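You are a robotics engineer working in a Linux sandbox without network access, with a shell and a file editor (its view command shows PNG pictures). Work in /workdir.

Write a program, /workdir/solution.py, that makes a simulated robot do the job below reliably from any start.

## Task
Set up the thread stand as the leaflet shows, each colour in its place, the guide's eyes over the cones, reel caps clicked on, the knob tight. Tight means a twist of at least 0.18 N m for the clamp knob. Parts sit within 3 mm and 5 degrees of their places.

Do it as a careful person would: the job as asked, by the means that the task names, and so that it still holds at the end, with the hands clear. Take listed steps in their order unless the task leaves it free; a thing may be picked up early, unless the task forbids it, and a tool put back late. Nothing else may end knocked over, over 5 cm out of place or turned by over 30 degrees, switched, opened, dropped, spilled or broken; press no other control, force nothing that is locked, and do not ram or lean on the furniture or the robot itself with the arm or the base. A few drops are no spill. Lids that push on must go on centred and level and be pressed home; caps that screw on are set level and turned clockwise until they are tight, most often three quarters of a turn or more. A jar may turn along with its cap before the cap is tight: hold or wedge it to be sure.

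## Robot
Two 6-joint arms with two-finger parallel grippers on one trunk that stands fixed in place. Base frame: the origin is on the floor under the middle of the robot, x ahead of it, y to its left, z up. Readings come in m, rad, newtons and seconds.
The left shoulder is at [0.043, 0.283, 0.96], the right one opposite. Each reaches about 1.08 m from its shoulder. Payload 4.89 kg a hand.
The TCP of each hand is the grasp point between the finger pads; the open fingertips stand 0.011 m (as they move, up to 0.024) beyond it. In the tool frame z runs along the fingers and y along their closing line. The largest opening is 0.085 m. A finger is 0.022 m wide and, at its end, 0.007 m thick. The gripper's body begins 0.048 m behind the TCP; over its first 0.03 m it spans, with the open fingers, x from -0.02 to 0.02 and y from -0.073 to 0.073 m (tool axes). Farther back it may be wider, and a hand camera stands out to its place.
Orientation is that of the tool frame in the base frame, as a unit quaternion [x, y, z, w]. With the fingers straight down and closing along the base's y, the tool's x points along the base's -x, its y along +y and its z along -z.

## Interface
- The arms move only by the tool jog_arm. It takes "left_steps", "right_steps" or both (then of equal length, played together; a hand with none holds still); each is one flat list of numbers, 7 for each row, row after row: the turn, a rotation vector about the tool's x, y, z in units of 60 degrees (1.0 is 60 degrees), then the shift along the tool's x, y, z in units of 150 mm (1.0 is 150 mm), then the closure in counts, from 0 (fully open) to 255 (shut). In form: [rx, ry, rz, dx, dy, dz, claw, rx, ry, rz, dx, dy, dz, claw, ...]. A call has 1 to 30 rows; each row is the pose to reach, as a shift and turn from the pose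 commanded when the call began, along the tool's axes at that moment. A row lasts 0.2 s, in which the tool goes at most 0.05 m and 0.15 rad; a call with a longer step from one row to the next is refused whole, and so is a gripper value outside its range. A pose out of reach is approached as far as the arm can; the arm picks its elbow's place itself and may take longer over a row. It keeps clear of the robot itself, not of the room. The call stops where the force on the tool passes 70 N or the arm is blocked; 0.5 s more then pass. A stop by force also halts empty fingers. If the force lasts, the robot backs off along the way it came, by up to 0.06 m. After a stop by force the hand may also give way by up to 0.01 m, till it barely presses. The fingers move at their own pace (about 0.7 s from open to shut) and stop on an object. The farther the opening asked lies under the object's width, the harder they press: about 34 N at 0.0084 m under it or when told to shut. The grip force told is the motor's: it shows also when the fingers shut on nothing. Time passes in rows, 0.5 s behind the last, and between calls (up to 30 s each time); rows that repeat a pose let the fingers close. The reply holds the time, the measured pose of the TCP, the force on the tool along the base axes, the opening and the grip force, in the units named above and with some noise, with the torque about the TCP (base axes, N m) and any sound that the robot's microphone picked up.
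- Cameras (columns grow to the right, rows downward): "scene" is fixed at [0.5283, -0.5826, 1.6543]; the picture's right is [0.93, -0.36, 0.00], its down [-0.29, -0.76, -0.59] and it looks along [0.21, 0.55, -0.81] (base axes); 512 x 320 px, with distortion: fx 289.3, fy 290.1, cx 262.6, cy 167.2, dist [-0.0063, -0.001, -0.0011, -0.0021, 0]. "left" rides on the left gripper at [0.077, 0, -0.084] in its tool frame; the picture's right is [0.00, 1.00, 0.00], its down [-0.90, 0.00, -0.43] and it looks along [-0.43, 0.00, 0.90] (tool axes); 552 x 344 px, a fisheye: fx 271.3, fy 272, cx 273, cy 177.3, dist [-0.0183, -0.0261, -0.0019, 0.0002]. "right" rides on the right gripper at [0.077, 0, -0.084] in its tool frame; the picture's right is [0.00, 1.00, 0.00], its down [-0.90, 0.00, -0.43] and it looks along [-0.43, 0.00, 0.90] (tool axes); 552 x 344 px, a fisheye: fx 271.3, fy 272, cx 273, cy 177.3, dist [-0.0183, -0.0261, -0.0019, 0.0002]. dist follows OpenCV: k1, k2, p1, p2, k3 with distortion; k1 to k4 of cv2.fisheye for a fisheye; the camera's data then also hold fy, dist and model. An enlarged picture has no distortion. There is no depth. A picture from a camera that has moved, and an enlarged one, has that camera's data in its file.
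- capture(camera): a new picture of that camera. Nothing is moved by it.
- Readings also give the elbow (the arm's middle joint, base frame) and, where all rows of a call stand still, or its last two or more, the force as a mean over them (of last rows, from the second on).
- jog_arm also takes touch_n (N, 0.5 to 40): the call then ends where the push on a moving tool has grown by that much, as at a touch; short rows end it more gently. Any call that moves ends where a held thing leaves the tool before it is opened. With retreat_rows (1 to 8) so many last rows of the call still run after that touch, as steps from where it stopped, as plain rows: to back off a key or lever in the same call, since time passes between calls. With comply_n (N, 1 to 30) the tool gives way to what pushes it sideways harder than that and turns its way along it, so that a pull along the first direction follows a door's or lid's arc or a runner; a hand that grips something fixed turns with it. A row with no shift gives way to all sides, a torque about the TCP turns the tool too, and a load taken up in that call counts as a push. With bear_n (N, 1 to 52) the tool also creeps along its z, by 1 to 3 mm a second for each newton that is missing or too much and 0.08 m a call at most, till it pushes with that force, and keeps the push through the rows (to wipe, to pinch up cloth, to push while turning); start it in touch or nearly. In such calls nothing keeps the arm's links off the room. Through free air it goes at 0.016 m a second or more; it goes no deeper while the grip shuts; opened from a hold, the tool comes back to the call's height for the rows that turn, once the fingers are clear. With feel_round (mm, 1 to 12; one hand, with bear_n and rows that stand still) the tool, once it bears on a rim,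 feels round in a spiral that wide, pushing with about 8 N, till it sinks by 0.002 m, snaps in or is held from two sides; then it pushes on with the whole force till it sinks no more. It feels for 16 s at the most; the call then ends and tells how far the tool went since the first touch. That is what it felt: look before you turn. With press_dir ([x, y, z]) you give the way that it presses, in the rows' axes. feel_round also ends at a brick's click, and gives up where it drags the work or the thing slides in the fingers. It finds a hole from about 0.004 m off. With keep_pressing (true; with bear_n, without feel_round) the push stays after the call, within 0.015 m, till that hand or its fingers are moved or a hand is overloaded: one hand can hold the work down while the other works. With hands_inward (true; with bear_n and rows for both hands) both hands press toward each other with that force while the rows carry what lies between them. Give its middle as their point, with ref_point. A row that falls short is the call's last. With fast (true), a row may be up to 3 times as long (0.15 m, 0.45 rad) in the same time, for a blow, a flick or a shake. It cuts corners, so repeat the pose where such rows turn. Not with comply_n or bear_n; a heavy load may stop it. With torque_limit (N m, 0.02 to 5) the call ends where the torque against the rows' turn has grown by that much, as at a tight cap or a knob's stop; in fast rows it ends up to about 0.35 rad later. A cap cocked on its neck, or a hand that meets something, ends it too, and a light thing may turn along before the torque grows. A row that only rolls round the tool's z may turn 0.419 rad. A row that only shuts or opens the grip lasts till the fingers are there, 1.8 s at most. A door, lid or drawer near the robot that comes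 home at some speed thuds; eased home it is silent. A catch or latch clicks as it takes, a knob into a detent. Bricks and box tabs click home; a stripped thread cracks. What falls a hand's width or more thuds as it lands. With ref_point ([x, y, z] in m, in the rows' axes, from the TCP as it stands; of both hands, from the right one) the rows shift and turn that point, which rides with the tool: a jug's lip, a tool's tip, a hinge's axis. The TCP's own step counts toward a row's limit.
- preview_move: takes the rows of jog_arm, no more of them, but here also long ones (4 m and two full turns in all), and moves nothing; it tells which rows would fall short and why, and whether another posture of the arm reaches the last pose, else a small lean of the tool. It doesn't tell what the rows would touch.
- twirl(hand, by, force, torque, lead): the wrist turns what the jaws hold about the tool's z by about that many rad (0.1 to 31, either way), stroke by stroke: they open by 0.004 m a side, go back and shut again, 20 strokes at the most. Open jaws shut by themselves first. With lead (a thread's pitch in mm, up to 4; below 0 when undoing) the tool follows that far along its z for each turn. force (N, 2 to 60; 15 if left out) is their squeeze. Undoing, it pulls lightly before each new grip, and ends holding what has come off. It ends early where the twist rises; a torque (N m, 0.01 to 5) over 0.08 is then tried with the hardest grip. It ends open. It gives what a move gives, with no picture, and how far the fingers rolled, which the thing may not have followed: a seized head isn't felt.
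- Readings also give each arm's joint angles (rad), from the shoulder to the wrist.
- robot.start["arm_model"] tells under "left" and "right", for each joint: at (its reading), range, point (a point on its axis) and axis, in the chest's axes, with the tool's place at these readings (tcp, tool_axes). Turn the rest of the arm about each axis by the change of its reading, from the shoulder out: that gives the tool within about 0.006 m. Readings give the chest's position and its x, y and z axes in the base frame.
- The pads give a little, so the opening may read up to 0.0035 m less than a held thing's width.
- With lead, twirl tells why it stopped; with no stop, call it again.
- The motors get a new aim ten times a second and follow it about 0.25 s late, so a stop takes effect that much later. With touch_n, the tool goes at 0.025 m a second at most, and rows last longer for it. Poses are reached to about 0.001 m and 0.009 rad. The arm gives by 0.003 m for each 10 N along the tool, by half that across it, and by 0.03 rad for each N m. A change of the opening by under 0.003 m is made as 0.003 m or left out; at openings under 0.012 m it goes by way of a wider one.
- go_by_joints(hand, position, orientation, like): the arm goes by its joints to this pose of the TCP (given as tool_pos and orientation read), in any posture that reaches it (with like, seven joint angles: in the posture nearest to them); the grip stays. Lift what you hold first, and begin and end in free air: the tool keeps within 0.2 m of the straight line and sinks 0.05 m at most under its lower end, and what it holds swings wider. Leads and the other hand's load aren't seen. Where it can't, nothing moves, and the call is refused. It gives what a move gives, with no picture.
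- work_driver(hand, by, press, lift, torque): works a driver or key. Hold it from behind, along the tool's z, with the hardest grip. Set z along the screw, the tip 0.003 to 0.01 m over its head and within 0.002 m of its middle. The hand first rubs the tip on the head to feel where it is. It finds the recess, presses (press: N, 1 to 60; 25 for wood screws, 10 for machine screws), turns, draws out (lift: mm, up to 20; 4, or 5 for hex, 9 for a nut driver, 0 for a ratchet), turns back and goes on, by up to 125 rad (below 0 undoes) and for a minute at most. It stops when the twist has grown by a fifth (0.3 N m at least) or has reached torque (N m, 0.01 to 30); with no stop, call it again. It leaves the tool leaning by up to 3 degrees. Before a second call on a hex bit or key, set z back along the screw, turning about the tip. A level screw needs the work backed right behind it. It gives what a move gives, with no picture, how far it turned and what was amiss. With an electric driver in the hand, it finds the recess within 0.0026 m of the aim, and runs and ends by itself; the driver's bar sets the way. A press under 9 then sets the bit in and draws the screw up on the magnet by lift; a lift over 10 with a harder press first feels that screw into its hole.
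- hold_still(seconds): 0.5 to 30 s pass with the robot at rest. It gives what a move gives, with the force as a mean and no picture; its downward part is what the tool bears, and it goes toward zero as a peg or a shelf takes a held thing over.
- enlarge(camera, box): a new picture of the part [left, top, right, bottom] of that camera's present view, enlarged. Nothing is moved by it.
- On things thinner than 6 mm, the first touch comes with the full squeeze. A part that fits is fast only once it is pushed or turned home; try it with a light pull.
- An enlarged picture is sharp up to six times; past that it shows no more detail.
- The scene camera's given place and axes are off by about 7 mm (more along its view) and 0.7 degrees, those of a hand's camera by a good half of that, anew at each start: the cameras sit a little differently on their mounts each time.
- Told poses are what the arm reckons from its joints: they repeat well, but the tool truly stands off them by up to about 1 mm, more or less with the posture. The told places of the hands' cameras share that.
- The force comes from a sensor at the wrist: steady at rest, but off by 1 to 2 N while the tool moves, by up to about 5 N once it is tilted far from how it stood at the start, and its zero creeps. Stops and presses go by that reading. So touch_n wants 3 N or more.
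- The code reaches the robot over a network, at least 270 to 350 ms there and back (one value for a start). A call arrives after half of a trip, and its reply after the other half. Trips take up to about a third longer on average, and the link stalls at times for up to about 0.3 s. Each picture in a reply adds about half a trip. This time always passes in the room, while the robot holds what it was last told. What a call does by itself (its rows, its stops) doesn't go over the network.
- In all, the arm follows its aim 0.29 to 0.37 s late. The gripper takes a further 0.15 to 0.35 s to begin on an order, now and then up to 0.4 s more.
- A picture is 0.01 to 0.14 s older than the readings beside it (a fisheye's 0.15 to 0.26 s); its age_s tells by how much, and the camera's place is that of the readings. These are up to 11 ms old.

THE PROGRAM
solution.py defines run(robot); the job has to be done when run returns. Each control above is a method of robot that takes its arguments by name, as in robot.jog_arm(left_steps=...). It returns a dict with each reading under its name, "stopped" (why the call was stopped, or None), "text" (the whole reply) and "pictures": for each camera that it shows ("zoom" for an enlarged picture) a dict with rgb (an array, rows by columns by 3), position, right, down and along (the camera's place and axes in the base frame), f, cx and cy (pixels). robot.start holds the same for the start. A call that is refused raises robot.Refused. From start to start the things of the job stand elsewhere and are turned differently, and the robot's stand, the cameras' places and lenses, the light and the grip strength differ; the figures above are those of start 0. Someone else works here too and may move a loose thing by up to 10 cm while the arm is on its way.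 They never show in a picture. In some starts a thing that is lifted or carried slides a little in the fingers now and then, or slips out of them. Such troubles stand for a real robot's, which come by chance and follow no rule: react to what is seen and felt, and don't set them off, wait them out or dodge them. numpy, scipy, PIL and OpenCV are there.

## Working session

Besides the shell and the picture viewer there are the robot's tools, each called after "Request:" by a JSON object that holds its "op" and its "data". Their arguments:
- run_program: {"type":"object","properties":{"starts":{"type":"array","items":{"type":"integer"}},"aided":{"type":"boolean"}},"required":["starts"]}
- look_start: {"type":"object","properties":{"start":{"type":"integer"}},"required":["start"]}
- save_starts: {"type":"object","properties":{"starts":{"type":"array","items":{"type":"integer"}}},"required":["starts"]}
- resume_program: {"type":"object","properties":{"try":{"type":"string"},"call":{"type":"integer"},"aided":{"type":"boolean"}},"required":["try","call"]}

Start 0 reads:
t: 0.0
left_tool_pos: [0.5111, 0.23, 1.0719]
left_orientation: [0.001, 1.0, 0.0, 0.0]
left_contact_force: [0.0, 0.0, 0.0]
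left_moment: [0.0, 0.0, 0.0]
left_opening: 0.0851
left_finger_force: 0.1
left_joint angles: [0.12, -0.035, 0.0, 1.787, 1.752, 1.571, 0.12]
left_elbow: [0.044, 0.415, 1.3851]
right_tool_pos: [0.5048, -0.2434, 1.0729]
right_orientation: [0.0, 1.0, 0.0, 0.0]
right_contact_force: [0.0, 0.0, 0.0]
right_moment: [0.0, 0.0, 0.0]
right_opening: 0.0851
right_finger_force: 0.0
right_joint angles: [0.094, -0.063, 0.0, 1.81, 1.749, 1.571, 0.094]
right_elbow: [0.033, -0.4159, 1.3842]
chest position: [0.0, -0.0001, 0.96]
chest axes: [[1.0, 0.0, 0.0], [0.0, 1.0, 0.0], [0.0, 0.0, 1.0]]
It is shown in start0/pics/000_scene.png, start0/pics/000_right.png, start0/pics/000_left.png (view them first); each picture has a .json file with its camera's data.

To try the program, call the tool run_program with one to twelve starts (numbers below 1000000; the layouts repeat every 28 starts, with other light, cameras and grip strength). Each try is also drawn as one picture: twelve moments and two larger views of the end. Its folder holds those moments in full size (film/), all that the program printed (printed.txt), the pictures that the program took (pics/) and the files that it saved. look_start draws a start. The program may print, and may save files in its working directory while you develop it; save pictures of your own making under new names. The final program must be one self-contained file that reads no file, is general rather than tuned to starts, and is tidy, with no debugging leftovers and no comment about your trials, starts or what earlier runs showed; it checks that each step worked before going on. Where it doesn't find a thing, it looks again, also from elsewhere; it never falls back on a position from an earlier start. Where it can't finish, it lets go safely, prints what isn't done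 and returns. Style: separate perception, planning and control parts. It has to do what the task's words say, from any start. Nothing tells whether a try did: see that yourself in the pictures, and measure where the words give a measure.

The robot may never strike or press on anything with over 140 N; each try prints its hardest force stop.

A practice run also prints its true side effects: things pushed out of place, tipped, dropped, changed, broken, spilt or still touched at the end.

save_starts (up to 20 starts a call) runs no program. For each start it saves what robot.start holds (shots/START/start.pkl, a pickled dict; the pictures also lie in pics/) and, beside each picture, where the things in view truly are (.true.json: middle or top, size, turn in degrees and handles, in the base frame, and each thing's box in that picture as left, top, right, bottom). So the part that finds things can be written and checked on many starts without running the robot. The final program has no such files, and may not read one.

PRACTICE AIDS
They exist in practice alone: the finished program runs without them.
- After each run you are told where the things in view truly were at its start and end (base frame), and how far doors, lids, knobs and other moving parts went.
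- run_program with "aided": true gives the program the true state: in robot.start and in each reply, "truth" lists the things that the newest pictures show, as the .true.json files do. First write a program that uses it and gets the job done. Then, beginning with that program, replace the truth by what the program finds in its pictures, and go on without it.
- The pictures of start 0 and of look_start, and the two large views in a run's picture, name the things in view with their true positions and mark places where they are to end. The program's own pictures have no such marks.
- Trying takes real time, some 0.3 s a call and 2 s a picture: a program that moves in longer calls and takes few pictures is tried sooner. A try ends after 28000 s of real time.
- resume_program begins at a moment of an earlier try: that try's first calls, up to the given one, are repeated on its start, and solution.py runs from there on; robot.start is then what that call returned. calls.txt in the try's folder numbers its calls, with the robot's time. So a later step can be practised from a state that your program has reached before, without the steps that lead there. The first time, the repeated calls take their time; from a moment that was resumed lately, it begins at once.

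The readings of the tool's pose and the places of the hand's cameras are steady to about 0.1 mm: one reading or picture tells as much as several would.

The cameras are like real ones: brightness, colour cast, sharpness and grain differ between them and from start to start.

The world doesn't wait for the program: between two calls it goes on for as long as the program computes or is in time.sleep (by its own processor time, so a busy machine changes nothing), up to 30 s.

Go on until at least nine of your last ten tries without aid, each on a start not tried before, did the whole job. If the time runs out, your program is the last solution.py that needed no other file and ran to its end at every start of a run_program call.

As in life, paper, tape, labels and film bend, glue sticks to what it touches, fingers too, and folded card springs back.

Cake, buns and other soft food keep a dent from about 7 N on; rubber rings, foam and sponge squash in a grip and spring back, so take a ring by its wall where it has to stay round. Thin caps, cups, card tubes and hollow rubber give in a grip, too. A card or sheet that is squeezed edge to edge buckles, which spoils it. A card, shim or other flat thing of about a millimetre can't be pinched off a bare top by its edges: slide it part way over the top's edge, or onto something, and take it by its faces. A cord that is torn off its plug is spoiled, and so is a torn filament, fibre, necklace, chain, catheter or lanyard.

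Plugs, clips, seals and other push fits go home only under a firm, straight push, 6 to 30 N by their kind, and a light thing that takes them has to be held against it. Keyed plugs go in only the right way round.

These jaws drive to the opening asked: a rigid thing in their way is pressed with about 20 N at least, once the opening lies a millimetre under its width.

```bash
cd /workdir; ls -laR . | head -50; for f in start0/pics/*.json; do echo $f; cat $f; echo; done; nproc; free -g; python3 -V
```

```text
.:
total 16
drwxr-xr-x  4 agent agent 4096 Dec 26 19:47 .
drwxr-xr-x 22 root  root  4096 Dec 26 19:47 ..
drwxr-xr-x  2 agent agent 4096 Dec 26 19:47 pics
drwxr-xr-x  3 agent agent 4096 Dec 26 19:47 start0

./pics:
total 8
drwxr-xr-x 2 agent agent 4096 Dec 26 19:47 .
drwxr-xr-x 4 agent agent 4096 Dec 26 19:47 ..

./start0:
total 12
drwxr-xr-x 3 agent agent 4096 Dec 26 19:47 .
drwxr-xr-x 4 agent agent 4096 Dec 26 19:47 ..
drwxr-xr-x 2 agent agent 4096 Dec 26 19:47 pics

./start0/pics:
total 836
drwxr-xr-x 2 agent agent   4096 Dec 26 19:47 .
drwxr-xr-x 3 agent agent   4096 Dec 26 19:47 ..
-rw-r--r-- 1 agent agent    275 Jan  1  1970 000_left.json
-rw-r--r-- 1 agent agent 284114 Jan  1  1970 000_left.png
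-rw-r--r-- 1 agent agent    276 Jan  1  1970 000_right.json
-rw-r--r-- 1 agent agent 271973 Jan  1  1970 000_right.png
-rw-r--r-- 1 agent agent    279 Jan  1  1970 000_scene.json
-rw-r--r-- 1 agent agent 270480 Jan  1  1970 000_scene.png
start0/pics/000_left.json
{"position": [0.4332, 0.2297, 1.1565], "right": [0.0011, 1.0, -0.0016], "down": [0.9028, -0.0003, 0.4299], "along": [0.4299, -0.0019, -0.9028], "f": 271.3, "cx": 273.0, "cy": 177.3, "fy": 272.0, "dist": [-0.0183, -0.0261, -0.0019, 0.0002], "model": "fisheye", "age_s": 0.195}
start0/pics/000_right.json
{"position": [0.4277, -0.2433, 1.1585], "right": [0.0002, 1.0, -0.0003], "down": [0.9029, -0.0001, 0.4299], "along": [0.4299, -0.0003, -0.9029], "f": 271.3, "cx": 273.0, "cy": 177.3, "fy": 272.0, "dist": [-0.0183, -0.0261, -0.0019, 0.0002], "model": "fisheye", "age_s": 0.228}
start0/pics/000_scene.json
{"position": [0.5283, -0.5826, 1.6543], "right": [0.9348, -0.3551, 0.0], "down": [-0.2879, -0.7579, -0.5854], "along": [0.2079, 0.5473, -0.8107], "f": 289.3, "cx": 262.6, "cy": 167.2, "fy": 290.1, "dist": [-0.0063, -0.001, -0.0011, -0.0021, 0], "model": "radial", "age_s": 0.089}
2
               total        used        free      shared  buff/cache   available
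Mem:               3           0           3           0           0           3
Swap:              0           0           0
Python 3.13.15
```

View /workdir/start0/pics/000_scene.png

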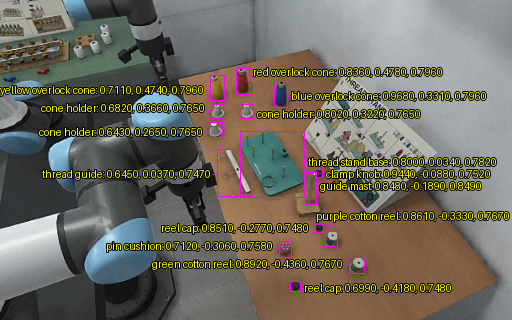

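View /workdir/start0/pics/000_right.png

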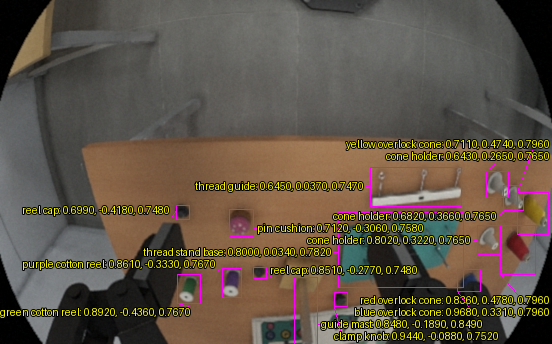

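View /workdir/start0/pics/000_left.png

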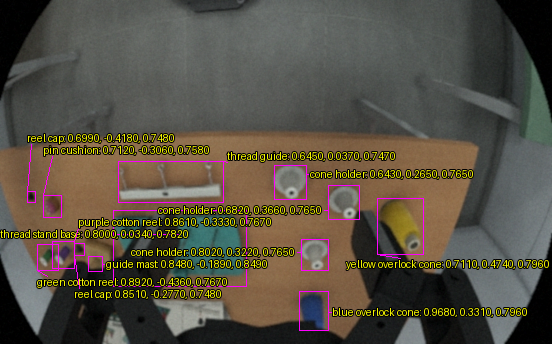

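Request:
{"op": "save_starts", "data": {"starts": [0,1,2,3,4,5,6,7,8,9,10,11,12,13]}}

```text
shots/0: start.pkl, pics/000_scene.true.json, pics/000_right.true.json, pics/000_left.true.json
shots/1: start.pkl, pics/000_scene.true.json, pics/000_right.true.json, pics/000_left.true.json
shots/2: start.pkl, pics/000_scene.true.json, pics/000_right.true.json, pics/000_left.true.json
shots/3: start.pkl, pics/000_scene.true.json, pics/000_right.true.json, pics/000_left.true.json
shots/4: start.pkl, pics/000_scene.true.json, pics/000_right.true.json, pics/000_left.true.json
shots/5: start.pkl, pics/000_scene.true.json, pics/000_right.true.json, pics/000_left.true.json
shots/6: start.pkl, pics/000_scene.true.json, pics/000_right.true.json, pics/000_left.true.json
shots/7: start.pkl, pics/000_scene.true.json, pics/000_right.true.json, pics/000_left.true.json
shots/8: start.pkl, pics/000_scene.true.json, pics/000_right.true.json, pics/000_left.true.json
shots/9: start.pkl, pics/000_scene.true.json, pics/000_right.true.json, pics/000_left.true.json
shots/10: start.pkl, pics/000_scene.true.json, pics/000_right.true.json, pics/000_left.true.json
shots/11: start.pkl, pics/000_scene.true.json, pics/000_right.true.json, pics/000_left.true.json
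shots/12: start.pkl, pics/000_scene.true.json, pics/000_right.true.json, pics/000_left.true.json
shots/13: start.pkl, pics/000_scene.true.json, pics/000_right.true.json, pics/000_left.true.json
```

Request:
{"op": "look_start", "data": {"start": 1}}

```text
t: 0.0
left_tool_pos: [0.6775, 0.2893, 1.0599]
left_orientation: [0.0, 1.0, -0.001, 0.001]
left_contact_force: [0.0, 0.0, 0.0]
left_moment: [0.0, 0.0, 0.0]
left_opening: 0.0851
left_finger_force: 0.0
left_joint angles: [-0.005, 0.309, 0.0, 1.422, 1.735, 1.569, -0.005]
left_elbow: [0.189, 0.4139, 1.365]
right_tool_pos: [0.5383, -0.157, 1.0866]
right_orientation: [0.0, 1.0, 0.0, 0.0]
right_contact_force: [0.0, 0.0, 0.0]
right_moment: [0.0, 0.0, 0.0]
right_opening: 0.0851
right_finger_force: 0.1
right_joint angles: [0.255, 0.096, 0.0, 1.614, 1.71, 1.571, 0.255]
right_elbow: [0.0981, -0.4029, 1.3831]
chest position: [0.0, -0.0001, 0.9602]
chest axes: [[1.0, 0.0, 0.0], [0.0, 1.0, 0.0], [0.0, 0.0, 1.0]]
pictures: runs/002_start1/pics/000_scene.png, runs/002_start1/pics/000_right.png, runs/002_start1/pics/000_left.png
```

```bash
cd /workdir; ls -R shots/0; cat shots/0/pics/000_scene.true.json; python3 -c "
import pickle
s=pickle.load(open('shots/0/start.pkl','rb'))
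for k,v in s.items():
    if k=='pictures':
        for c,p in v.items(): print(c,{a:(b if a!='rgb' else b.shape) for a,b in p.items()})
    else: print(k,':',v)
"; pip list 2>/dev/null
```

```text
shots/0:
pics
start.pkl

shots/0/pics:
000_left.json
000_left.png
000_left.true.json
000_right.json
000_right.png
000_right.true.json
000_scene.json
000_scene.png
000_scene.true.json
{"time_s": 0.0, "things": [{"name": "thread stand base", "centre": [0.8, 0.034, 0.782], "size": [0.28, 0.156, 0.084], "yaw": -86.0, "tilt": 0, "foot_top_z": [0.74, 0.824], "box": [240, 131, 304, 197]}, {"name": "cone holder", "centre": [0.802, 0.322, 0.765], "size": [0.056, 0.056, 0.05], "yaw": -60.0, "tilt": 0, "foot_top_z": [0.74, 0.79], "box": [241, 104, 253, 118]}, {"name": "cone holder", "centre": [0.643, 0.265, 0.765], "size": [0.056, 0.056, 0.05], "yaw": -168.0, "tilt": 0, "foot_top_z": [0.74, 0.79], "box": [209, 122, 222, 137]}, {"name": "cone holder", "centre": [0.682, 0.366, 0.765], "size": [0.056, 0.056, 0.05], "yaw": -71.0, "tilt": 0, "foot_top_z": [0.74, 0.79], "box": [211, 104, 225, 118]}, {"name": "red overlock cone", "centre": [0.836, 0.478, 0.796], "size": [0.058, 0.058, 0.112], "yaw": 150.0, "tilt": 0, "foot_top_z": [0.74, 0.852], "box": [236, 68, 249, 94]}, {"name": "yellow overlock cone", "centre": [0.711, 0.474, 0.796], "size": [0.058, 0.058, 0.112], "yaw": -37.0, "tilt": 0, "foot_top_z": [0.74, 0.852], "box": [210, 75, 224, 100]}, {"name": "blue overlock cone", "centre": [0.968, 0.331, 0.796], "size": [0.058, 0.058, 0.112], "yaw": 147.0, "tilt": 0, "foot_top_z": [0.74, 0.852], "box": [274, 81, 287, 107]}, {"name": "green cotton reel", "centre": [0.892, -0.436, 0.767], "size": [0.03, 0.03, 0.055], "yaw": 107.0, "tilt": 0, "foot_top_z": [0.74, 0.795], "box": [349, 257, 364, 273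]}, {"name": "purple cotton reel", "centre": [0.861, -0.333, 0.767], "size": [0.03, 0.03, 0.055], "yaw": 36.0, "tilt": 0, "foot_top_z": [0.74, 0.795], "box": [325, 231, 337, 246]}, {"name": "pin cushion", "centre": [0.712, -0.306, 0.758], "size": [0.04, 0.04, 0.037], "yaw": -17.0, "tilt": 0, "foot_top_z": [0.74, 0.777], "box": [279, 241, 291, 257]}, {"name": "guide mast", "centre": [0.848, -0.189, 0.849], "size": [0.016, 0.01, 0.205], "yaw": -104.0, "tilt": 0, "foot_top_z": [0.746, 0.951], "box": [305, 172, 316, 204]}, {"name": "thread guide", "centre": [0.645, 0.037, 0.747], "size": [0.21, 0.065, 0.014], "yaw": -86.0, "tilt": 0, "foot_top_z": [0.74, 0.754], "box": [217, 149, 251, 196]}, {"name": "reel cap", "centre": [0.699, -0.418, 0.748], "size": [0.028, 0.028, 0.016], "yaw": 113.0, "tilt": 0, "foot_top_z": [0.74, 0.756], "box": [290, 281, 300, 291]}, {"name": "reel cap", "centre": [0.851, -0.277, 0.748], "size": [0.028, 0.028, 0.016], "yaw": 162.0, "tilt": 0, "foot_top_z": [0.74, 0.756], "box": [315, 224, 323, 232]}, {"name": "clamp knob", "centre": [0.944, -0.088, 0.752], "size": [0.028, 0.028, 0.025], "yaw": -18.0, "tilt": 0, "foot_top_z": [0.74, 0.765], "box": [315, 169, 322, 177]}]}stopped : None
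text : t: 0.0
left_tool_pos: [0.5111, 0.23, 1.0719]
left_orientation: [0.001, 1.0, 0.0, 0.0]
left_contact_force: [0.0, 0.0, 0.0]
left_moment: [0.0, 0.0, 0.0]
left_opening: 0.0851
left_finger_force: 0.1
left_joint angles: [0.12, -0.035, 0.0, 1.787, 1.752, 1.571, 0.12]
left_elbow: [0.044, 0.415, 1.3851]
right_tool_pos: [0.5048, -0.2434, 1.0729]
right_orientation: [0.0, 1.0, 0.0, 0.0]
right_contact_force: [0.0, 0.0, 0.0]
right_moment: [0.0, 0.0, 0.0]
right_opening: 0.0851
right_finger_force: 0.0
right_joint angles: [0.094, -0.063, 0.0, 1.81, 1.749, 1.571, 0.094]
right_elbow: [0.033, -0.4159, 1.3842]
chest position: [0.0, -0.0001, 0.96]
chest axes: [[1.0, 0.0, 0.0], [0.0, 1.0, 0.0], [0.0, 0.0, 1.0]]
t : 0.0
left_tool_pos : [0.5111, 0.23, 1.0719]
left_orientation : [0.001, 1.0, 0.0, 0.0]
left_contact_force : [0.0, 0.0, 0.0]
left_moment : [0.0, 0.0, 0.0]
left_opening : 0.0851
left_finger_force : 0.1
left_joint angles : [0.12, -0.035, 0.0, 1.787, 1.752, 1.571, 0.12]
left_elbow : [0.044, 0.415, 1.3851]
right_tool_pos : [0.5048, -0.2434, 1.0729]
right_orientation : [0.0, 1.0, 0.0, 0.0]
right_contact_force : [0.0, 0.0, 0.0]
right_moment : [0.0, 0.0, 0.0]
right_opening : 0.0851
right_finger_force : 0.0
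right_joint angles : [0.094, -0.063, 0.0, 1.81, 1.749, 1.571, 0.094]
right_elbow : [0.033, -0.4159, 1.3842]
chest position : [0.0, -0.0001, 0.96]
chest axes : [[1.0, 0.0, 0.0], [0.0, 1.0, 0.0], [0.0, 0.0, 1.0]]
scene {'position': array([ 0.5283, -0.5826,  1.6543]), 'right': array([ 0.9348, -0.3551,  0.    ]), 'down': array([-0.2879, -0.7579, -0.5854]), 'along': array([ 0.2079,  0.5473, -0.8107]), 'f': 289.3, 'cx': 262.6, 'cy': 167.2, 'fy': 290.1, 'dist': array([-0.0063, -0.001 , -0.0011, -0.0021,  0.    ]), 'model': 'radial', 'age_s': 0.089, 'rgb': (320, 512, 3)}
right {'position': array([ 0.4277, -0.2433,  1.1585]), 'right': array([ 2.e-04,  1.e+00, -3.e-04]), 'down': array([ 9.029e-01, -1.000e-04,  4.299e-01]), 'along': array([ 4.299e-01, -3.000e-04, -9.029e-01]), 'f': 271.3, 'cx': 273.0, 'cy': 177.3, 'fy': 272.0, 'dist': array([-0.0183, -0.0261, -0.0019,  0.0002]), 'model': 'fisheye', 'age_s': 0.228, 'rgb': (344, 552, 3)}
left {'position': array([0.4332, 0.2297, 1.1565]), 'right': array([ 0.0011,  1.    , -0.0016]), 'down': array([ 9.028e-01, -3.000e-04,  4.299e-01]), 'along': array([ 0.4299, -0.0019, -0.9028]), 'f': 271.3, 'cx': 273.0, 'cy': 177.3, 'fy': 272.0, 'dist': array([-0.0183, -0.0261, -0.0019,  0.0002]), 'model': 'fisheye', 'age_s': 0.195, 'rgb': (344, 552, 3)}
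arm_model : {'left': {'at': [0.1206, -0.03526, 0.0, 1.78774, 1.75266, 1.56992, 0.11973], 'range': [[-2.96706, 2.96706], [-1.65806, 1.95477], [0.0, 0.0], [0.03491, 2.86234], [-1.15192, 4.76475], [-2.96706, 2.96706], [-3.05433, 3.05433]], 'point': [[0.06, 0.42, 0.0], [0.0434, 0.283, 0.0], [0.0434, 0.283, 0.0], [0.0443, 0.4149, 0.4247], [0.427, 0.3685, 0.354], [0.4117, 0.2424, 0.354], [0.511, 0.2303, 0.254]], 'axis': [[0.0, 0.0, -1.0], [0.1203, 0.9927, 0.0], [0.0, 0.0, 0.0], [0.1203, 0.9927, 0.0], [-0.1203, -0.9927, 0.0], [0.9927, -0.1203, 0.0003], [-0.0002, 0.0009, 1.0]], 'slides': [False, False, False, False, False, False, False], 'tcp': [0.511, 0.2301, 0.1119], 'tool_axes': [[-1.0, 0.0009, -0.0002], [0.0009, 1.0, -0.0009], [0.0002, -0.0009, -1.0]]}, 'right': {'at': [0.09407, -0.06231, 0.0, 1.81043, 1.74865, 1.57027, 0.0939], 'range': [[-2.96706, 2.96706], [-1.65806, 1.95477], [0.0, 0.0], [0.03491, 2.86234], [-1.15192, 4.76475], [-2.96706, 2.96706], [-3.05433, 3.05433]], 'point': [[0.06, -0.42, 0.0], [0.047, -0.2826, 0.0], [0.047, -0.2826, 0.0], [0.033, -0.4155, 0.4242], [0.4172, -0.3793, 0.355], [0.4052, -0.2528, 0.355], [0.5048, -0.2434, 0.255]], 'axis': [[0.0, 0.0, 1.0], [-0.0939, 0.9956, 0.0], [0.0, 0.0, 0.0], [-0.0939, 0.9956, 0.0], [0.0939, -0.9956, 0.0], [-0.9956, -0.0939, -0.0004], [0.0003, 0.0005, -1.0]], 'slides': [False, False, False, False, False, False, False], 'tcp': [0.5049, -0.2433, 0.113], 'tool_axes': [[-1.0, -0.0002, -0.0003], [-0.0002, 1.0, 0.0005], [0.0003, 0.0005, -1.0]]}}
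```

View /workdir/runs/002_start1/pics/000_scene.png

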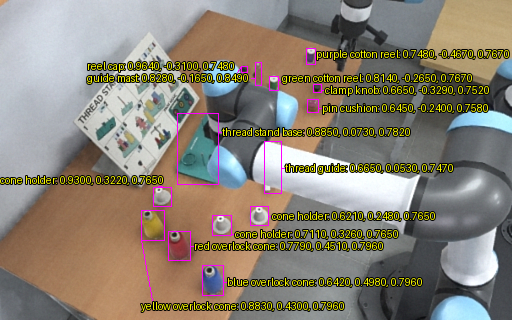

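Request:
{"op": "save_starts", "data": {"starts": [14,15,16,17,18,19,20,21,22,23,24,25,26,27,28,29]}}

```text
shots/14: start.pkl, pics/000_scene.true.json, pics/000_right.true.json, pics/000_left.true.json
shots/15: start.pkl, pics/000_scene.true.json, pics/000_right.true.json, pics/000_left.true.json
shots/16: start.pkl, pics/000_scene.true.json, pics/000_right.true.json, pics/000_left.true.json
shots/17: start.pkl, pics/000_scene.true.json, pics/000_right.true.json, pics/000_left.true.json
shots/18: start.pkl, pics/000_scene.true.json, pics/000_right.true.json, pics/000_left.true.json
shots/19: start.pkl, pics/000_scene.true.json, pics/000_right.true.json, pics/000_left.true.json
shots/20: start.pkl, pics/000_scene.true.json, pics/000_right.true.json, pics/000_left.true.json
shots/21: start.pkl, pics/000_scene.true.json, pics/000_right.true.json, pics/000_left.true.json
shots/22: start.pkl, pics/000_scene.true.json, pics/000_right.true.json, pics/000_left.true.json
shots/23: start.pkl, pics/000_scene.true.json, pics/000_right.true.json, pics/000_left.true.json
shots/24: start.pkl, pics/000_scene.true.json, pics/000_right.true.json, pics/000_left.true.json
shots/25: start.pkl, pics/000_scene.true.json, pics/000_right.true.json, pics/000_left.true.json
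shots/26: start.pkl, pics/000_scene.true.json, pics/000_right.true.json, pics/000_left.true.json
shots/27: start.pkl, pics/000_scene.true.json, pics/000_right.true.json, pics/000_left.true.json
shots/28: start.pkl, pics/000_scene.true.json, pics/000_right.true.json, pics/000_left.true.json
shots/29: start.pkl, pics/000_scene.true.json, pics/000_right.true.json, pics/000_left.true.json
```

```bash
cd /workdir; mkdir -p tmp; cat > tmp/mont.py <<'E'
import pickle,numpy as np,cv2
for k in range(2):
    ims=[]
    for s in range(k*12,k*12+12):
        try: d=pickle.load(open(f'shots/{s}/start.pkl','rb'))
        except: continue
        im=d['pictures']['scene']['rgb'][:,:,::-1].copy()
        cv2.putText(im,str(s),(5,20),0,0.7,(0,255,255),2)
        ims.append(cv2.resize(im,(512,320)))
    while len(ims)<12: ims.append(ims[0]*0)
    cv2.imwrite(f'tmp/m{k}.png',np.vstack([np.hstack(ims[i*3:i*3+3]) for i in range(4)]))
E
python3 tmp/mont.py
```

```text
(no output)
```

View /workdir/tmp/m0.png

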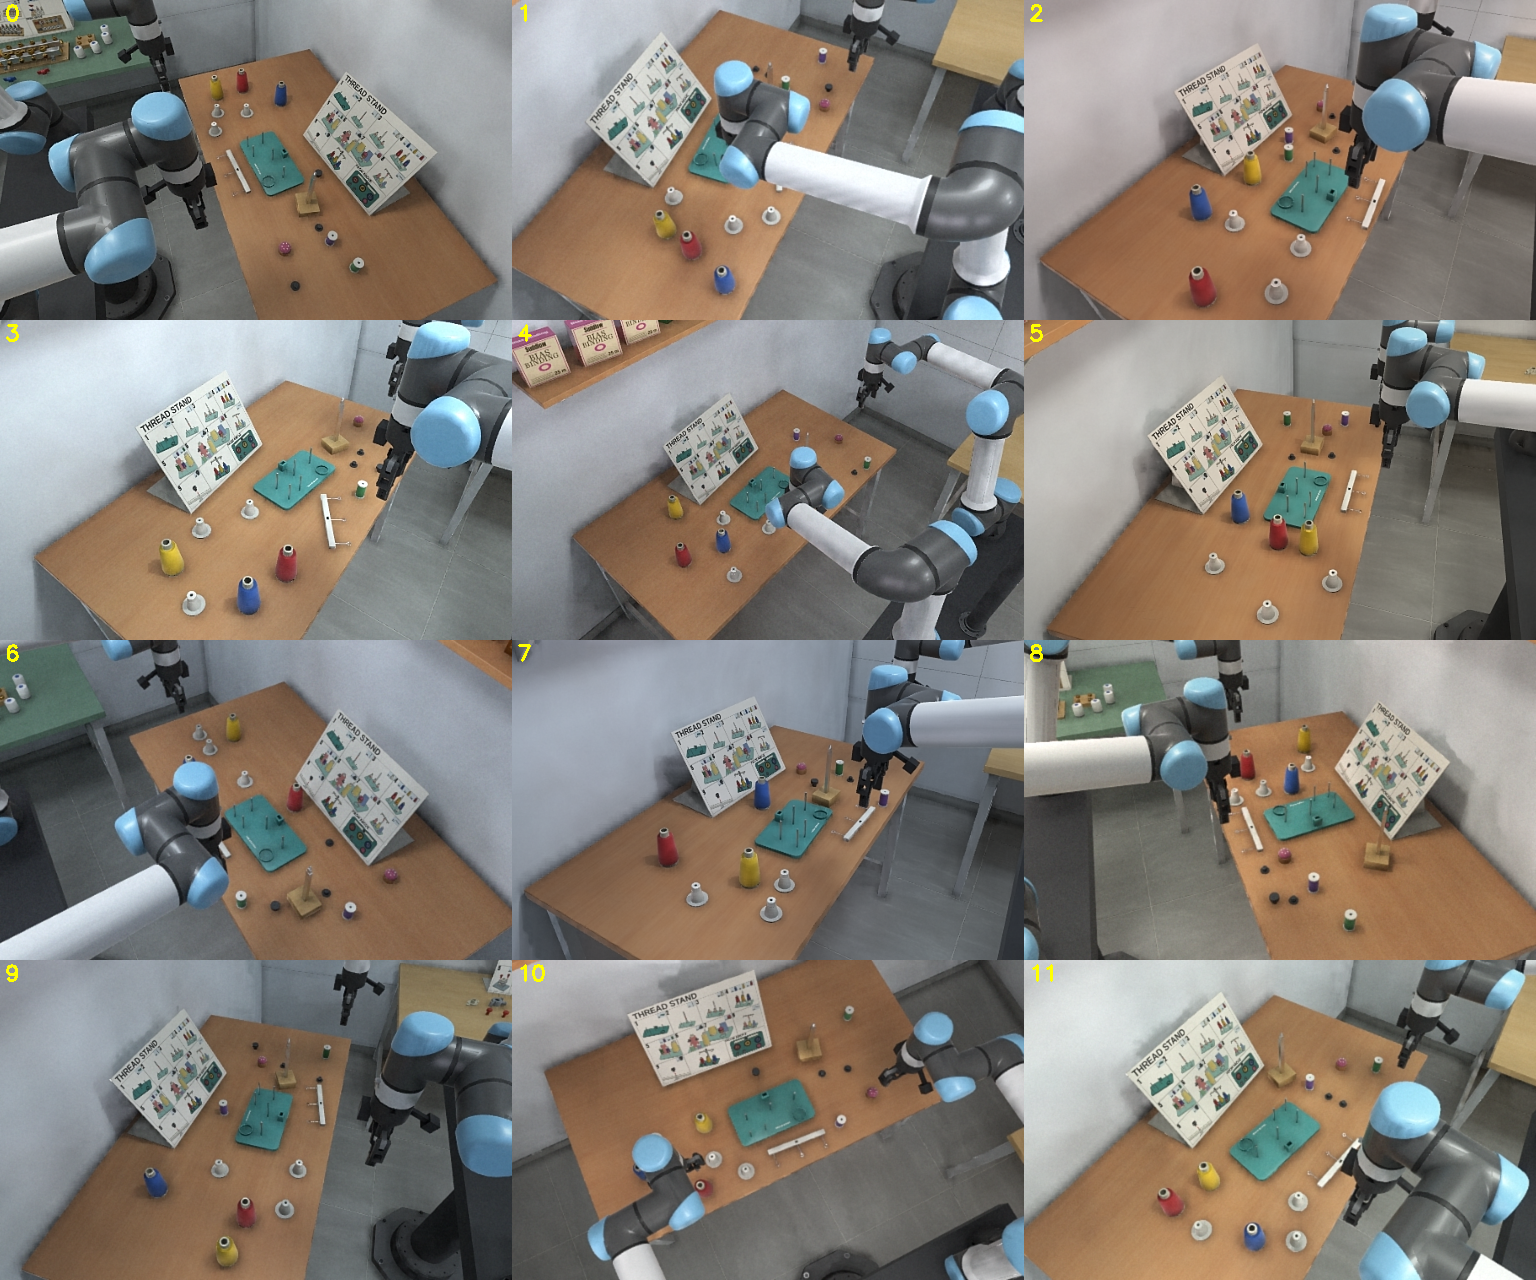

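```bash
cd /workdir; cat > tmp/tab.py <<'E'
import json,numpy as np,pickle
from collections import defaultdict
A=defaultdict(list)
for s in range(30):
    T={}
    for c in ['scene','left','right']:
        for t in json.load(open(f'shots/{s}/pics/000_{c}.true.json'))['things']:
            T[(t['name'],tuple(t['centre']))]=t
    d=pickle.load(open(f'shots/{s}/start.pkl','rb'))
    line=f'{s:2d} n={len(T)} '
    for (n,c),t in sorted(T.items()):
        A[n].append(list(c)+t['size']+t['foot_top_z'])
        if n in('thread stand base','guide mast','thread guide','clamp knob'): line+=f"{n.split()[-1]} {c[0]:.3f},{c[1]:.3f},{t['yaw']:.0f} | "
    print(line, np.round(d['pictures']['scene']['position'],2), d['pictures']['left']['f'],d['pictures']['scene']['f'], d['pictures']['left']['rgb'].shape)
for n,v in A.items():
    v=np.array(v); print(n,len(v),'\n  ',v.min(0),'\n  ',v.max(0))
E
python3 tmp/tab.py; python3 -c "import cv2,scipy,numpy;print(cv2.__version__,scipy.__version__,numpy.__version__)"; python3 -c "import torch" ; python3 -c "import mujoco"; which gcc
```

```text
 0 n=15 knob 0.944,-0.088,-18 | mast 0.848,-0.189,-104 | guide 0.645,0.037,-86 | base 0.800,0.034,-86 |  [ 0.53 -0.58  1.65] 271.3 289.3 (344, 552, 3)
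 1 n=16 knob 0.665,-0.329,-83 | mast 0.828,-0.165,-114 | guide 0.665,0.053,-62 | base 0.885,0.073,97 |  [0.32 0.82 1.96] 271.3 440.7 (344, 552, 3)
 2 n=16 knob 0.741,-0.313,16 | mast 0.867,-0.276,-100 | guide 0.612,-0.034,94 | base 0.763,0.014,89 |  [0.46 0.72 1.52] 271.3 353.9 (344, 552, 3)
 3 n=16 knob 0.639,-0.232,-105 | mast 0.834,-0.267,-116 | guide 0.663,0.068,-55 | base 0.860,-0.023,-97 |  [0.45 0.76 1.54] 271.3 345.8 (344, 552, 3)
 4 n=16 knob 0.905,-0.271,-18 | mast 0.819,-0.244,-58 | guide 0.683,-0.065,-94 | base 0.861,-0.002,-87 |  [-0.    0.9   2.19] 271.3 440.7 (344, 552, 3)
 5 n=16 knob 0.615,-0.483,-45 | mast 0.831,-0.263,-92 | guide 0.625,-0.055,-89 | base 0.804,0.018,-92 |  [0.51 1.07 1.73] 271.3 440.7 (344, 552, 3)
 6 n=16 knob 0.683,-0.243,-15 | mast 0.764,-0.272,-91 | guide 0.619,0.081,-89 | base 0.793,0.006,-87 |  [ 0.36 -0.7   1.94] 271.3 440.7 (344, 552, 3)
 7 n=16 knob 0.866,-0.219,-109 | mast 0.787,-0.154,-96 | guide 0.652,-0.076,87 | base 0.798,0.050,-87 |  [0.27 1.07 1.57] 271.3 440.7 (344, 552, 3)
 8 n=15 knob 0.626,-0.275,-101 | mast 0.965,-0.233,-123 | guide 0.627,0.025,-92 | base 0.850,0.023,-176 |  [ 0.4  -1.    1.71] 271.3 440.7 (344, 552, 3)
 9 n=16 knob 0.979,-0.420,-163 | mast 0.794,-0.237,-64 | guide 0.655,-0.143,104 | base 0.817,-0.023,92 |  [0.61 0.72 1.61] 271.3 315.5 (344, 552, 3)
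10 n=16 knob 0.943,-0.017,-4 | mast 0.937,-0.227,-106 | guide 0.628,-0.033,-94 | base 0.786,-0.003,-91 |  [0.37 0.2  2.24] 271.3 440.7 (344, 552, 3)
11 n=15 knob 0.598,-0.207,-116 | mast 0.981,-0.222,-112 | guide 0.662,-0.025,81 | base 0.853,0.013,79 |  [0.52 0.49 1.68] 271.3 340.3 (344, 552, 3)
12 n=16 knob 0.737,-0.397,-72 | mast 0.835,-0.207,-99 | guide 0.633,0.019,83 | base 0.792,0.005,89 |  [0.64 0.56 1.7 ] 271.3 362.4 (344, 552, 3)
13 n=16 knob 0.599,-0.095,85 | mast 0.870,-0.185,-75 | guide 0.643,0.073,-90 | base 0.789,0.029,-86 |  [ 0.59 -0.66  1.6 ] 271.3 318.8 (344, 552, 3)
14 n=16 knob 0.879,-0.105,-39 | mast 0.760,-0.172,-61 | guide 0.648,0.118,-80 | base 0.805,0.159,-94 |  [0.33 0.85 1.47] 271.3 390.9 (344, 552, 3)
15 n=16 knob 0.724,-0.261,-5 | mast 0.885,-0.356,-94 | guide 0.672,-0.116,77 | base 0.872,-0.032,113 |  [ 0.32 -0.74  1.43] 271.3 350.8 (344, 552, 3)
16 n=16 knob 0.901,-0.283,-107 | mast 0.781,-0.192,-98 | guide 0.632,0.070,-109 | base 0.807,0.043,-86 |  [0.21 1.08 2.31] 271.3 440.7 (344, 552, 3)
17 n=15 knob 0.669,-0.452,29 | mast 0.899,-0.197,-89 | guide 0.626,0.035,-75 | base 0.805,0.003,-93 |  [ 0.7  -0.81  1.49] 271.3 336.3 (344, 552, 3)
18 n=16 knob 0.763,-0.508,-7 | mast 0.840,-0.278,-101 | guide 0.621,-0.095,-76 | base 0.816,-0.074,-90 |  [ 0.43 -0.71  1.61] 271.3 318.7 (344, 552, 3)
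19 n=15 knob 0.751,-0.203,-121 | mast 0.919,-0.216,-98 | guide 0.726,0.128,-90 | base 0.878,0.049,84 |  [ 0.58 -0.6   1.53] 271.3 312.8 (344, 552, 3)
20 n=16 knob 0.663,-0.217,130 | mast 0.901,-0.235,-82 | guide 0.709,0.314,0 | base 0.804,-0.026,-86 |  [ 0.51 -0.42  1.71] 271.3 319.2 (344, 552, 3)
21 n=16 knob 0.763,-0.496,87 | mast 0.812,-0.181,-97 | guide 0.641,0.042,-84 | base 0.795,0.059,-90 |  [ 0.5  -0.72  1.57] 271.3 311.3 (344, 552, 3)
22 n=16 knob 0.836,-0.292,-166 | mast 0.911,-0.330,-98 | guide 0.706,-0.014,-86 | base 0.868,-0.061,-79 |  [0.71 0.76 1.57] 271.3 301.1 (344, 552, 3)
23 n=16 knob 0.851,-0.262,-164 | mast 0.887,-0.372,-97 | guide 0.657,-0.050,-107 | base 0.815,-0.080,-90 |  [0.13 0.65 1.99] 271.3 440.7 (344, 552, 3)
24 n=15 knob 0.695,-0.399,23 | mast 0.866,-0.249,-105 | guide 0.636,-0.098,-93 | base 0.798,-0.035,-90 |  [0.16 0.94 2.18] 271.3 440.7 (344, 552, 3)
25 n=16 knob 0.644,-0.248,12 | mast 0.750,-0.298,-59 | guide 0.630,-0.091,-87 | base 0.797,-0.039,-91 |  [ 0.49 -0.91  1.41] 271.3 339.6 (344, 552, 3)
26 n=16 knob 0.871,-0.396,-160 | mast 0.898,-0.296,-99 | guide 0.654,-0.051,104 | base 0.819,-0.086,-86 |  [ 0.5  -0.83  1.99] 271.3 357.6 (344, 552, 3)
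27 n=16 knob 0.707,-0.342,-80 | mast 0.800,-0.257,-121 | guide 0.668,-0.019,80 | base 0.888,-0.041,-9 |  [0.51 0.77 1.47] 271.3 348.2 (344, 552, 3)
28 n=16 knob 0.944,-0.088,-18 | mast 0.848,-0.189,-104 | guide 0.645,0.037,-86 | base 0.800,0.034,-86 |  [ 0.41 -0.09  1.84] 271.3 340.6 (344, 552, 3)
29 n=16 knob 0.665,-0.329,-83 | mast 0.828,-0.165,-114 | guide 0.665,0.053,-62 | base 0.885,0.073,97 |  [ 0.54 -0.83  1.43] 271.3 316.5 (344, 552, 3)
blue overlock cone 30 
   [ 0.616 -0.004  0.796  0.058  0.058  0.112  0.74   0.852] 
   [1.049 0.536 0.796 0.058 0.058 0.112 0.74  0.852]
clamp knob 30 
   [ 0.598 -0.508  0.752  0.028  0.028  0.025  0.74   0.765] 
   [ 0.979 -0.017  0.752  0.028  0.028  0.025  0.74   0.765]
cone holder 90 
   [ 0.621 -0.077  0.765  0.056  0.056  0.05   0.74   0.79 ] 
   [1.071 0.533 0.765 0.056 0.056 0.05  0.74  0.79 ]
green cotton reel 30 
   [ 0.605 -0.581  0.767  0.03   0.03   0.055  0.74   0.795] 
   [ 1.014 -0.077  0.767  0.03   0.03   0.055  0.74   0.795]
guide mast 30 
   [ 0.75  -0.372  0.849  0.016  0.01   0.205  0.746  0.951] 
   [ 0.981 -0.154  0.849  0.016  0.01   0.205  0.746  0.951]
pin cushion 30 
   [ 0.614 -0.487  0.758  0.04   0.04   0.037  0.74   0.777] 
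   [ 1.038 -0.124  0.758  0.04   0.04   0.037  0.74   0.777]
purple cotton reel 30 
   [ 0.604 -0.495  0.767  0.03   0.03   0.055  0.74   0.795] 
   [0.973 0.042 0.767 0.03  0.03  0.055 0.74  0.795]
red overlock cone 30 
   [0.62  0.02  0.796 0.058 0.058 0.112 0.74  0.852] 
   [1.057 0.583 0.796 0.058 0.058 0.112 0.74  0.852]
reel cap 60 
   [ 0.617 -0.511  0.748  0.028  0.028  0.016  0.74   0.756] 
   [ 1.014 -0.078  0.748  0.028  0.028  0.016  0.74   0.756]
thread guide 30 
   [ 0.612 -0.143  0.747  0.21   0.065  0.014  0.74   0.754] 
   [0.726 0.314 0.747 0.21  0.065 0.014 0.74  0.754]
thread stand base 30 
   [ 0.763 -0.086  0.782  0.28   0.156  0.084  0.74   0.824] 
   [0.888 0.159 0.782 0.28  0.156 0.084 0.74  0.824]
yellow overlock cone 30 
   [0.711 0.052 0.796 0.058 0.058 0.112 0.74  0.852] 
   [1.066 0.525 0.796 0.058 0.058 0.112 0.74  0.852]
mast block 24 
   [ 0.75  -0.372  0.756  0.08   0.07   0.032  0.74   0.772] 
   [ 0.937 -0.154  0.756  0.08   0.07   0.032  0.74   0.772]
4.12.0 1.16.1 2.3.5Traceback (most recent call last):
  File "<string>", line 1, in <module>
    import torch
ModuleNotFoundError: No module named 'torch'
which: no gcc in (/usr/local/sbin:/usr/local/bin:/usr/sbin:/usr/bin:/sbin:/bin)
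```

```bash
cd /workdir; cat > solution.py <<'E'
import numpy as np, cv2, time, pickle
from scipy.spatial.transform import Rotation as Rot
def down(yaw=0,pitch=0):
    return Rot.from_euler('z',yaw,degrees=True)*Rot.from_euler('y',-pitch,degrees=True)*Rot.from_quat([0,1,0,0])
def run(robot):
    st=dict(robot.start)
    log=[]
    def move(h,p,R,claw=0):
        p0=np.array(st[h+'_tool_pos']);R0=Rot.from_quat(st[h+'_orientation'])
        d=R0.inv().apply(np.array(p)-p0); rv=(R0.inv()*R).as_rotvec()
        n=int(max(1,np.ceil(np.linalg.norm(d)/0.04),np.ceil(np.linalg.norm(rv)/0.13)))
        rows=[]
        for i in range(1,n+1): rows+=list(rv*i/n/np.radians(60))+list(d*i/n/0.15)+[claw]
        t=time.time()
        r=robot.jog_arm(**{h+'_steps':[float(x) for x in rows]})
        print('move',time.time()-t,r['stopped'],list(r['pictures'].keys()),r['text'])
        st.update(r)
    def zoom(c,box):
        r=robot.enlarge(camera=c,box=box); p=r['pictures']['zoom']; print({k:(v if k!='rgb' else v.shape) for k,v in p.items()}); print(r['text'])
    print([a for a in dir(robot) if not a.startswith('_')])
    move('left',[0.85,0.03,1.08],down(0,20))
    r=robot.capture(camera='left'); print(r['text'])
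    zoom('left',[130,70,420,280])
    move('left',[0.80,0.05,1.0],down(0,0))
    r=robot.capture(camera='left')
    zoom('left',[130,30,420,240])
    zoom('scene',[295,65,445,220])
    zoom('scene',[205,120,335,225])
E
```

```text
(no output)
```

Request:
{"op": "run_program", "data": {"starts": [0], "aided": true}}

```text
start 0: the program ran to its end; ended at 7 s after 8 calls; force stops 0; side effects: none; picture: runs/004_start0/film.png
truly, at the start (base frame, m): thread stand base middle [0.8, 0.034, 0.782], turned -86.0 degrees; cone holder middle [0.802, 0.322, 0.765], turned -60.0 degrees; cone holder middle [0.643, 0.265, 0.765], turned -168.0 degrees; cone holder middle [0.682, 0.366, 0.765], turned -71.0 degrees; red overlock cone middle [0.836, 0.478, 0.796], turned 150.0 degrees; yellow overlock cone middle [0.711, 0.474, 0.796], turned -37.0 degrees; blue overlock cone middle [0.968, 0.331, 0.796], turned 147.0 degrees; green cotton reel middle [0.892, -0.436, 0.767], turned 107.0 degrees; purple cotton reel middle [0.861, -0.333, 0.767], turned 36.0 degrees; pin cushion middle [0.712, -0.306, 0.758], turned -17.0 degrees; guide mast middle [0.848, -0.189, 0.849], turned -104.0 degrees; thread guide middle [0.645, 0.037, 0.747], turned -86.0 degrees; reel cap middle [0.699, -0.418, 0.748], turned 113.0 degrees; reel cap middle [0.851, -0.277, 0.748], turned 162.0 degrees; clamp knob middle [0.944, -0.088, 0.752], turned -18.0 degrees
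truly, at the end (base frame, m): thread stand base middle [0.8, 0.034, 0.782], turned -86.0 degrees; cone holder middle [0.802, 0.322, 0.765], turned -60.0 degrees; cone holder middle [0.643, 0.265, 0.765], turned -168.0 degrees; cone holder middle [0.682, 0.366, 0.765], turned -71.0 degrees; red overlock cone middle [0.836, 0.478, 0.796], turned 150.0 degrees; yellow overlock cone middle [0.711, 0.474, 0.796], turned -37.0 degrees; blue overlock cone middle [0.968, 0.331, 0.796], turned 147.0 degrees; green cotton reel middle [0.892, -0.436, 0.767], turned 107.0 degrees; purple cotton reel middle [0.861, -0.333, 0.767], turned 36.0 degrees; pin cushion middle [0.712, -0.306, 0.758], turned -17.0 degrees; guide mast middle [0.848, -0.189, 0.849], turned -104.0 degrees; thread guide middle [0.645, 0.037, 0.747], turned -86.0 degrees; reel cap middle [0.699, -0.418, 0.748], turned 113.0 degrees; reel cap middle [0.851, -0.277, 0.748], turned 162.0 degrees; clamp knob middle [0.944, -0.088, 0.752], turned -18.0 degrees; mast block middle [0.848, -0.189, 0.756], turned -104.0 degrees
os: [0.5047, -0.2435, 1.0729]
right_orientation: [0.0, 1.0, 0.0, 0.0]
right_contact_force: [-0.3, 0.0, -0.1]
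right_moment: [-0.01, -0.05, -0.01]
right_opening: 0.0851
right_finger_force: 0.1
right_joint angles: [0.094, -0.063, 0.0, 1.81, 1.749, 1.571, 0.094]
right_elbow: [0.033, -0.4159, 1.3842]
left joints allow a turn about the tool's z of: [3.316, -2.618]
chest position: [0.0, -0.0002, 0.96]
chest axes: [[1.0, -0.0001, 0.0], [0.0001, 1.0, 0.0], [0.0, 0.0, 1.0]]
taken
{'position': array([0.7478, 0.0299, 1.1333]), 'right': array([-0.0035,  1.    , -0.0062]), 'down': array([0.7038, 0.0069, 0.7103]), 'along': array([ 0.7103, -0.0018, -0.7039]), 'f': 429.8, 'cx': 270.9, 'cy': 280.9, 'age_s': 0.2, 'rgb': (552, 552, 3)}
1.58 times; it has an f, cx and cy of its own
move 1.8400545120239258 None [] t: 5.3
left_tool_pos: [0.8007, 0.0501, 1.001]
left_orientation: [0.003, 1.0, -0.001, 0.004]
left_contact_force: [-0.2, 0.6, -0.6]
left_moment: [-0.08, 0.0, 0.0]
left_opening: 0.0851
left_finger_force: 0.1
left_joint angles: [0.3, 0.862, 0.0, 0.693, 1.566, 1.571, 0.297]
left_elbow: [0.3659, 0.3181, 1.236]
right_tool_pos: [0.5047, -0.2433, 1.073]
right_orientation: [0.0, 1.0, 0.0, 0.0]
right_contact_force: [0.1, 0.1, -0.4]
right_moment: [-0.01, 0.0, 0.0]
right_opening: 0.0851
right_finger_force: 0.1
right_joint angles: [0.094, -0.063, 0.0, 1.81, 1.749, 1.571, 0.094]
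right_elbow: [0.033, -0.4159, 1.3842]
left joints allow a turn about the tool's z of: [3.316, -2.618]
chest position: [-0.0001, 0.0, 0.96]
chest axes: [[1.0, 0.0, 0.0001], [0.0, 1.0, -0.0001], [-0.0001, 0.0001, 1.0]]
{'position': array([0.7221, 0.0492, 1.0846]), 'right': array([0.0043, 1.    , 0.    ]), 'down': array([ 0.9001, -0.0039,  0.4357]), 'along': array([ 0.4357, -0.0018, -0.9001]), 'f': 399.5, 'cx': 270.7, 'cy': 363.4, 'age_s': 0.201, 'rgb': (552, 552, 3)}
1.47 times; it has an f, cx and cy of its own
{'position': array([ 0.5283, -0.5826,  1.6543]), 'right': array([ 0.9348, -0.3551,  0.    ]), 'down': array([-0.2879, -0.7579, -0.5854]), 'along': array([ 0.2079,  0.5473, -0.8107]), 'f': 595.4, 'cx': 33.4, 'cy': 210.5, 'age_s': 0.088, 'rgb': (320, 512, 3)}
2.06 times; it has an f, cx and cy of its own
{'position': array([ 0.5283, -0.5826,  1.6543]), 'right': array([ 0.9348, -0.3551,  0.    ]), 'down': array([-0.2879, -0.7579, -0.5854]), 'along': array([ 0.2079,  0.5473, -0.8107]), 'f': 882.9, 'cx': 232.9, 'cy': 143.6, 'age_s': 0.104, 'rgb': (320, 512, 3)}
3.05 times; it has an f, cx and cy of its own
```

```bash
cd /workdir; ls -R runs/004_start0; cat runs/004_start0/calls.txt; head -5 runs/004_start0/printed.txt
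```

```text
runs/004_start0:
calls.txt
film
film.png
pics
printed.txt
solution.py

runs/004_start0/film:
00_0s.png
01_0s.png
02_0s.png
03_5s.png
04_5s.png
05_5s.png
06_5s.png
07_5s.png
08_5s.png
09_7s.png
10_7s.png
11_7s.png

runs/004_start0/pics:
000_left.json
000_left.png
000_right.json
000_right.png
000_scene.json
000_scene.png
002_left.json
002_left.png
003_zoom.json
003_zoom.png
006_left.json
006_left.png
007_zoom.json
007_zoom.png
008_zoom.json
008_zoom.png
009_zoom.json
009_zoom.png
1 2.8 s jog_arm
2 3.1 s capture
3 3.6 s enlarge
4 5.3 s jog_arm
5 5.6 s capture
6 6.0 s enlarge
7 6.5 s enlarge
8 6.9 s enlarge
['Refused', 'start']
move 2.302464723587036 None [] t: 2.8
left_tool_pos: [0.8498, 0.0309, 1.0794]
left_orientation: [-0.002, 0.985, -0.001, 0.17]
left_contact_force: [0.0, -0.1, 0.3]
```

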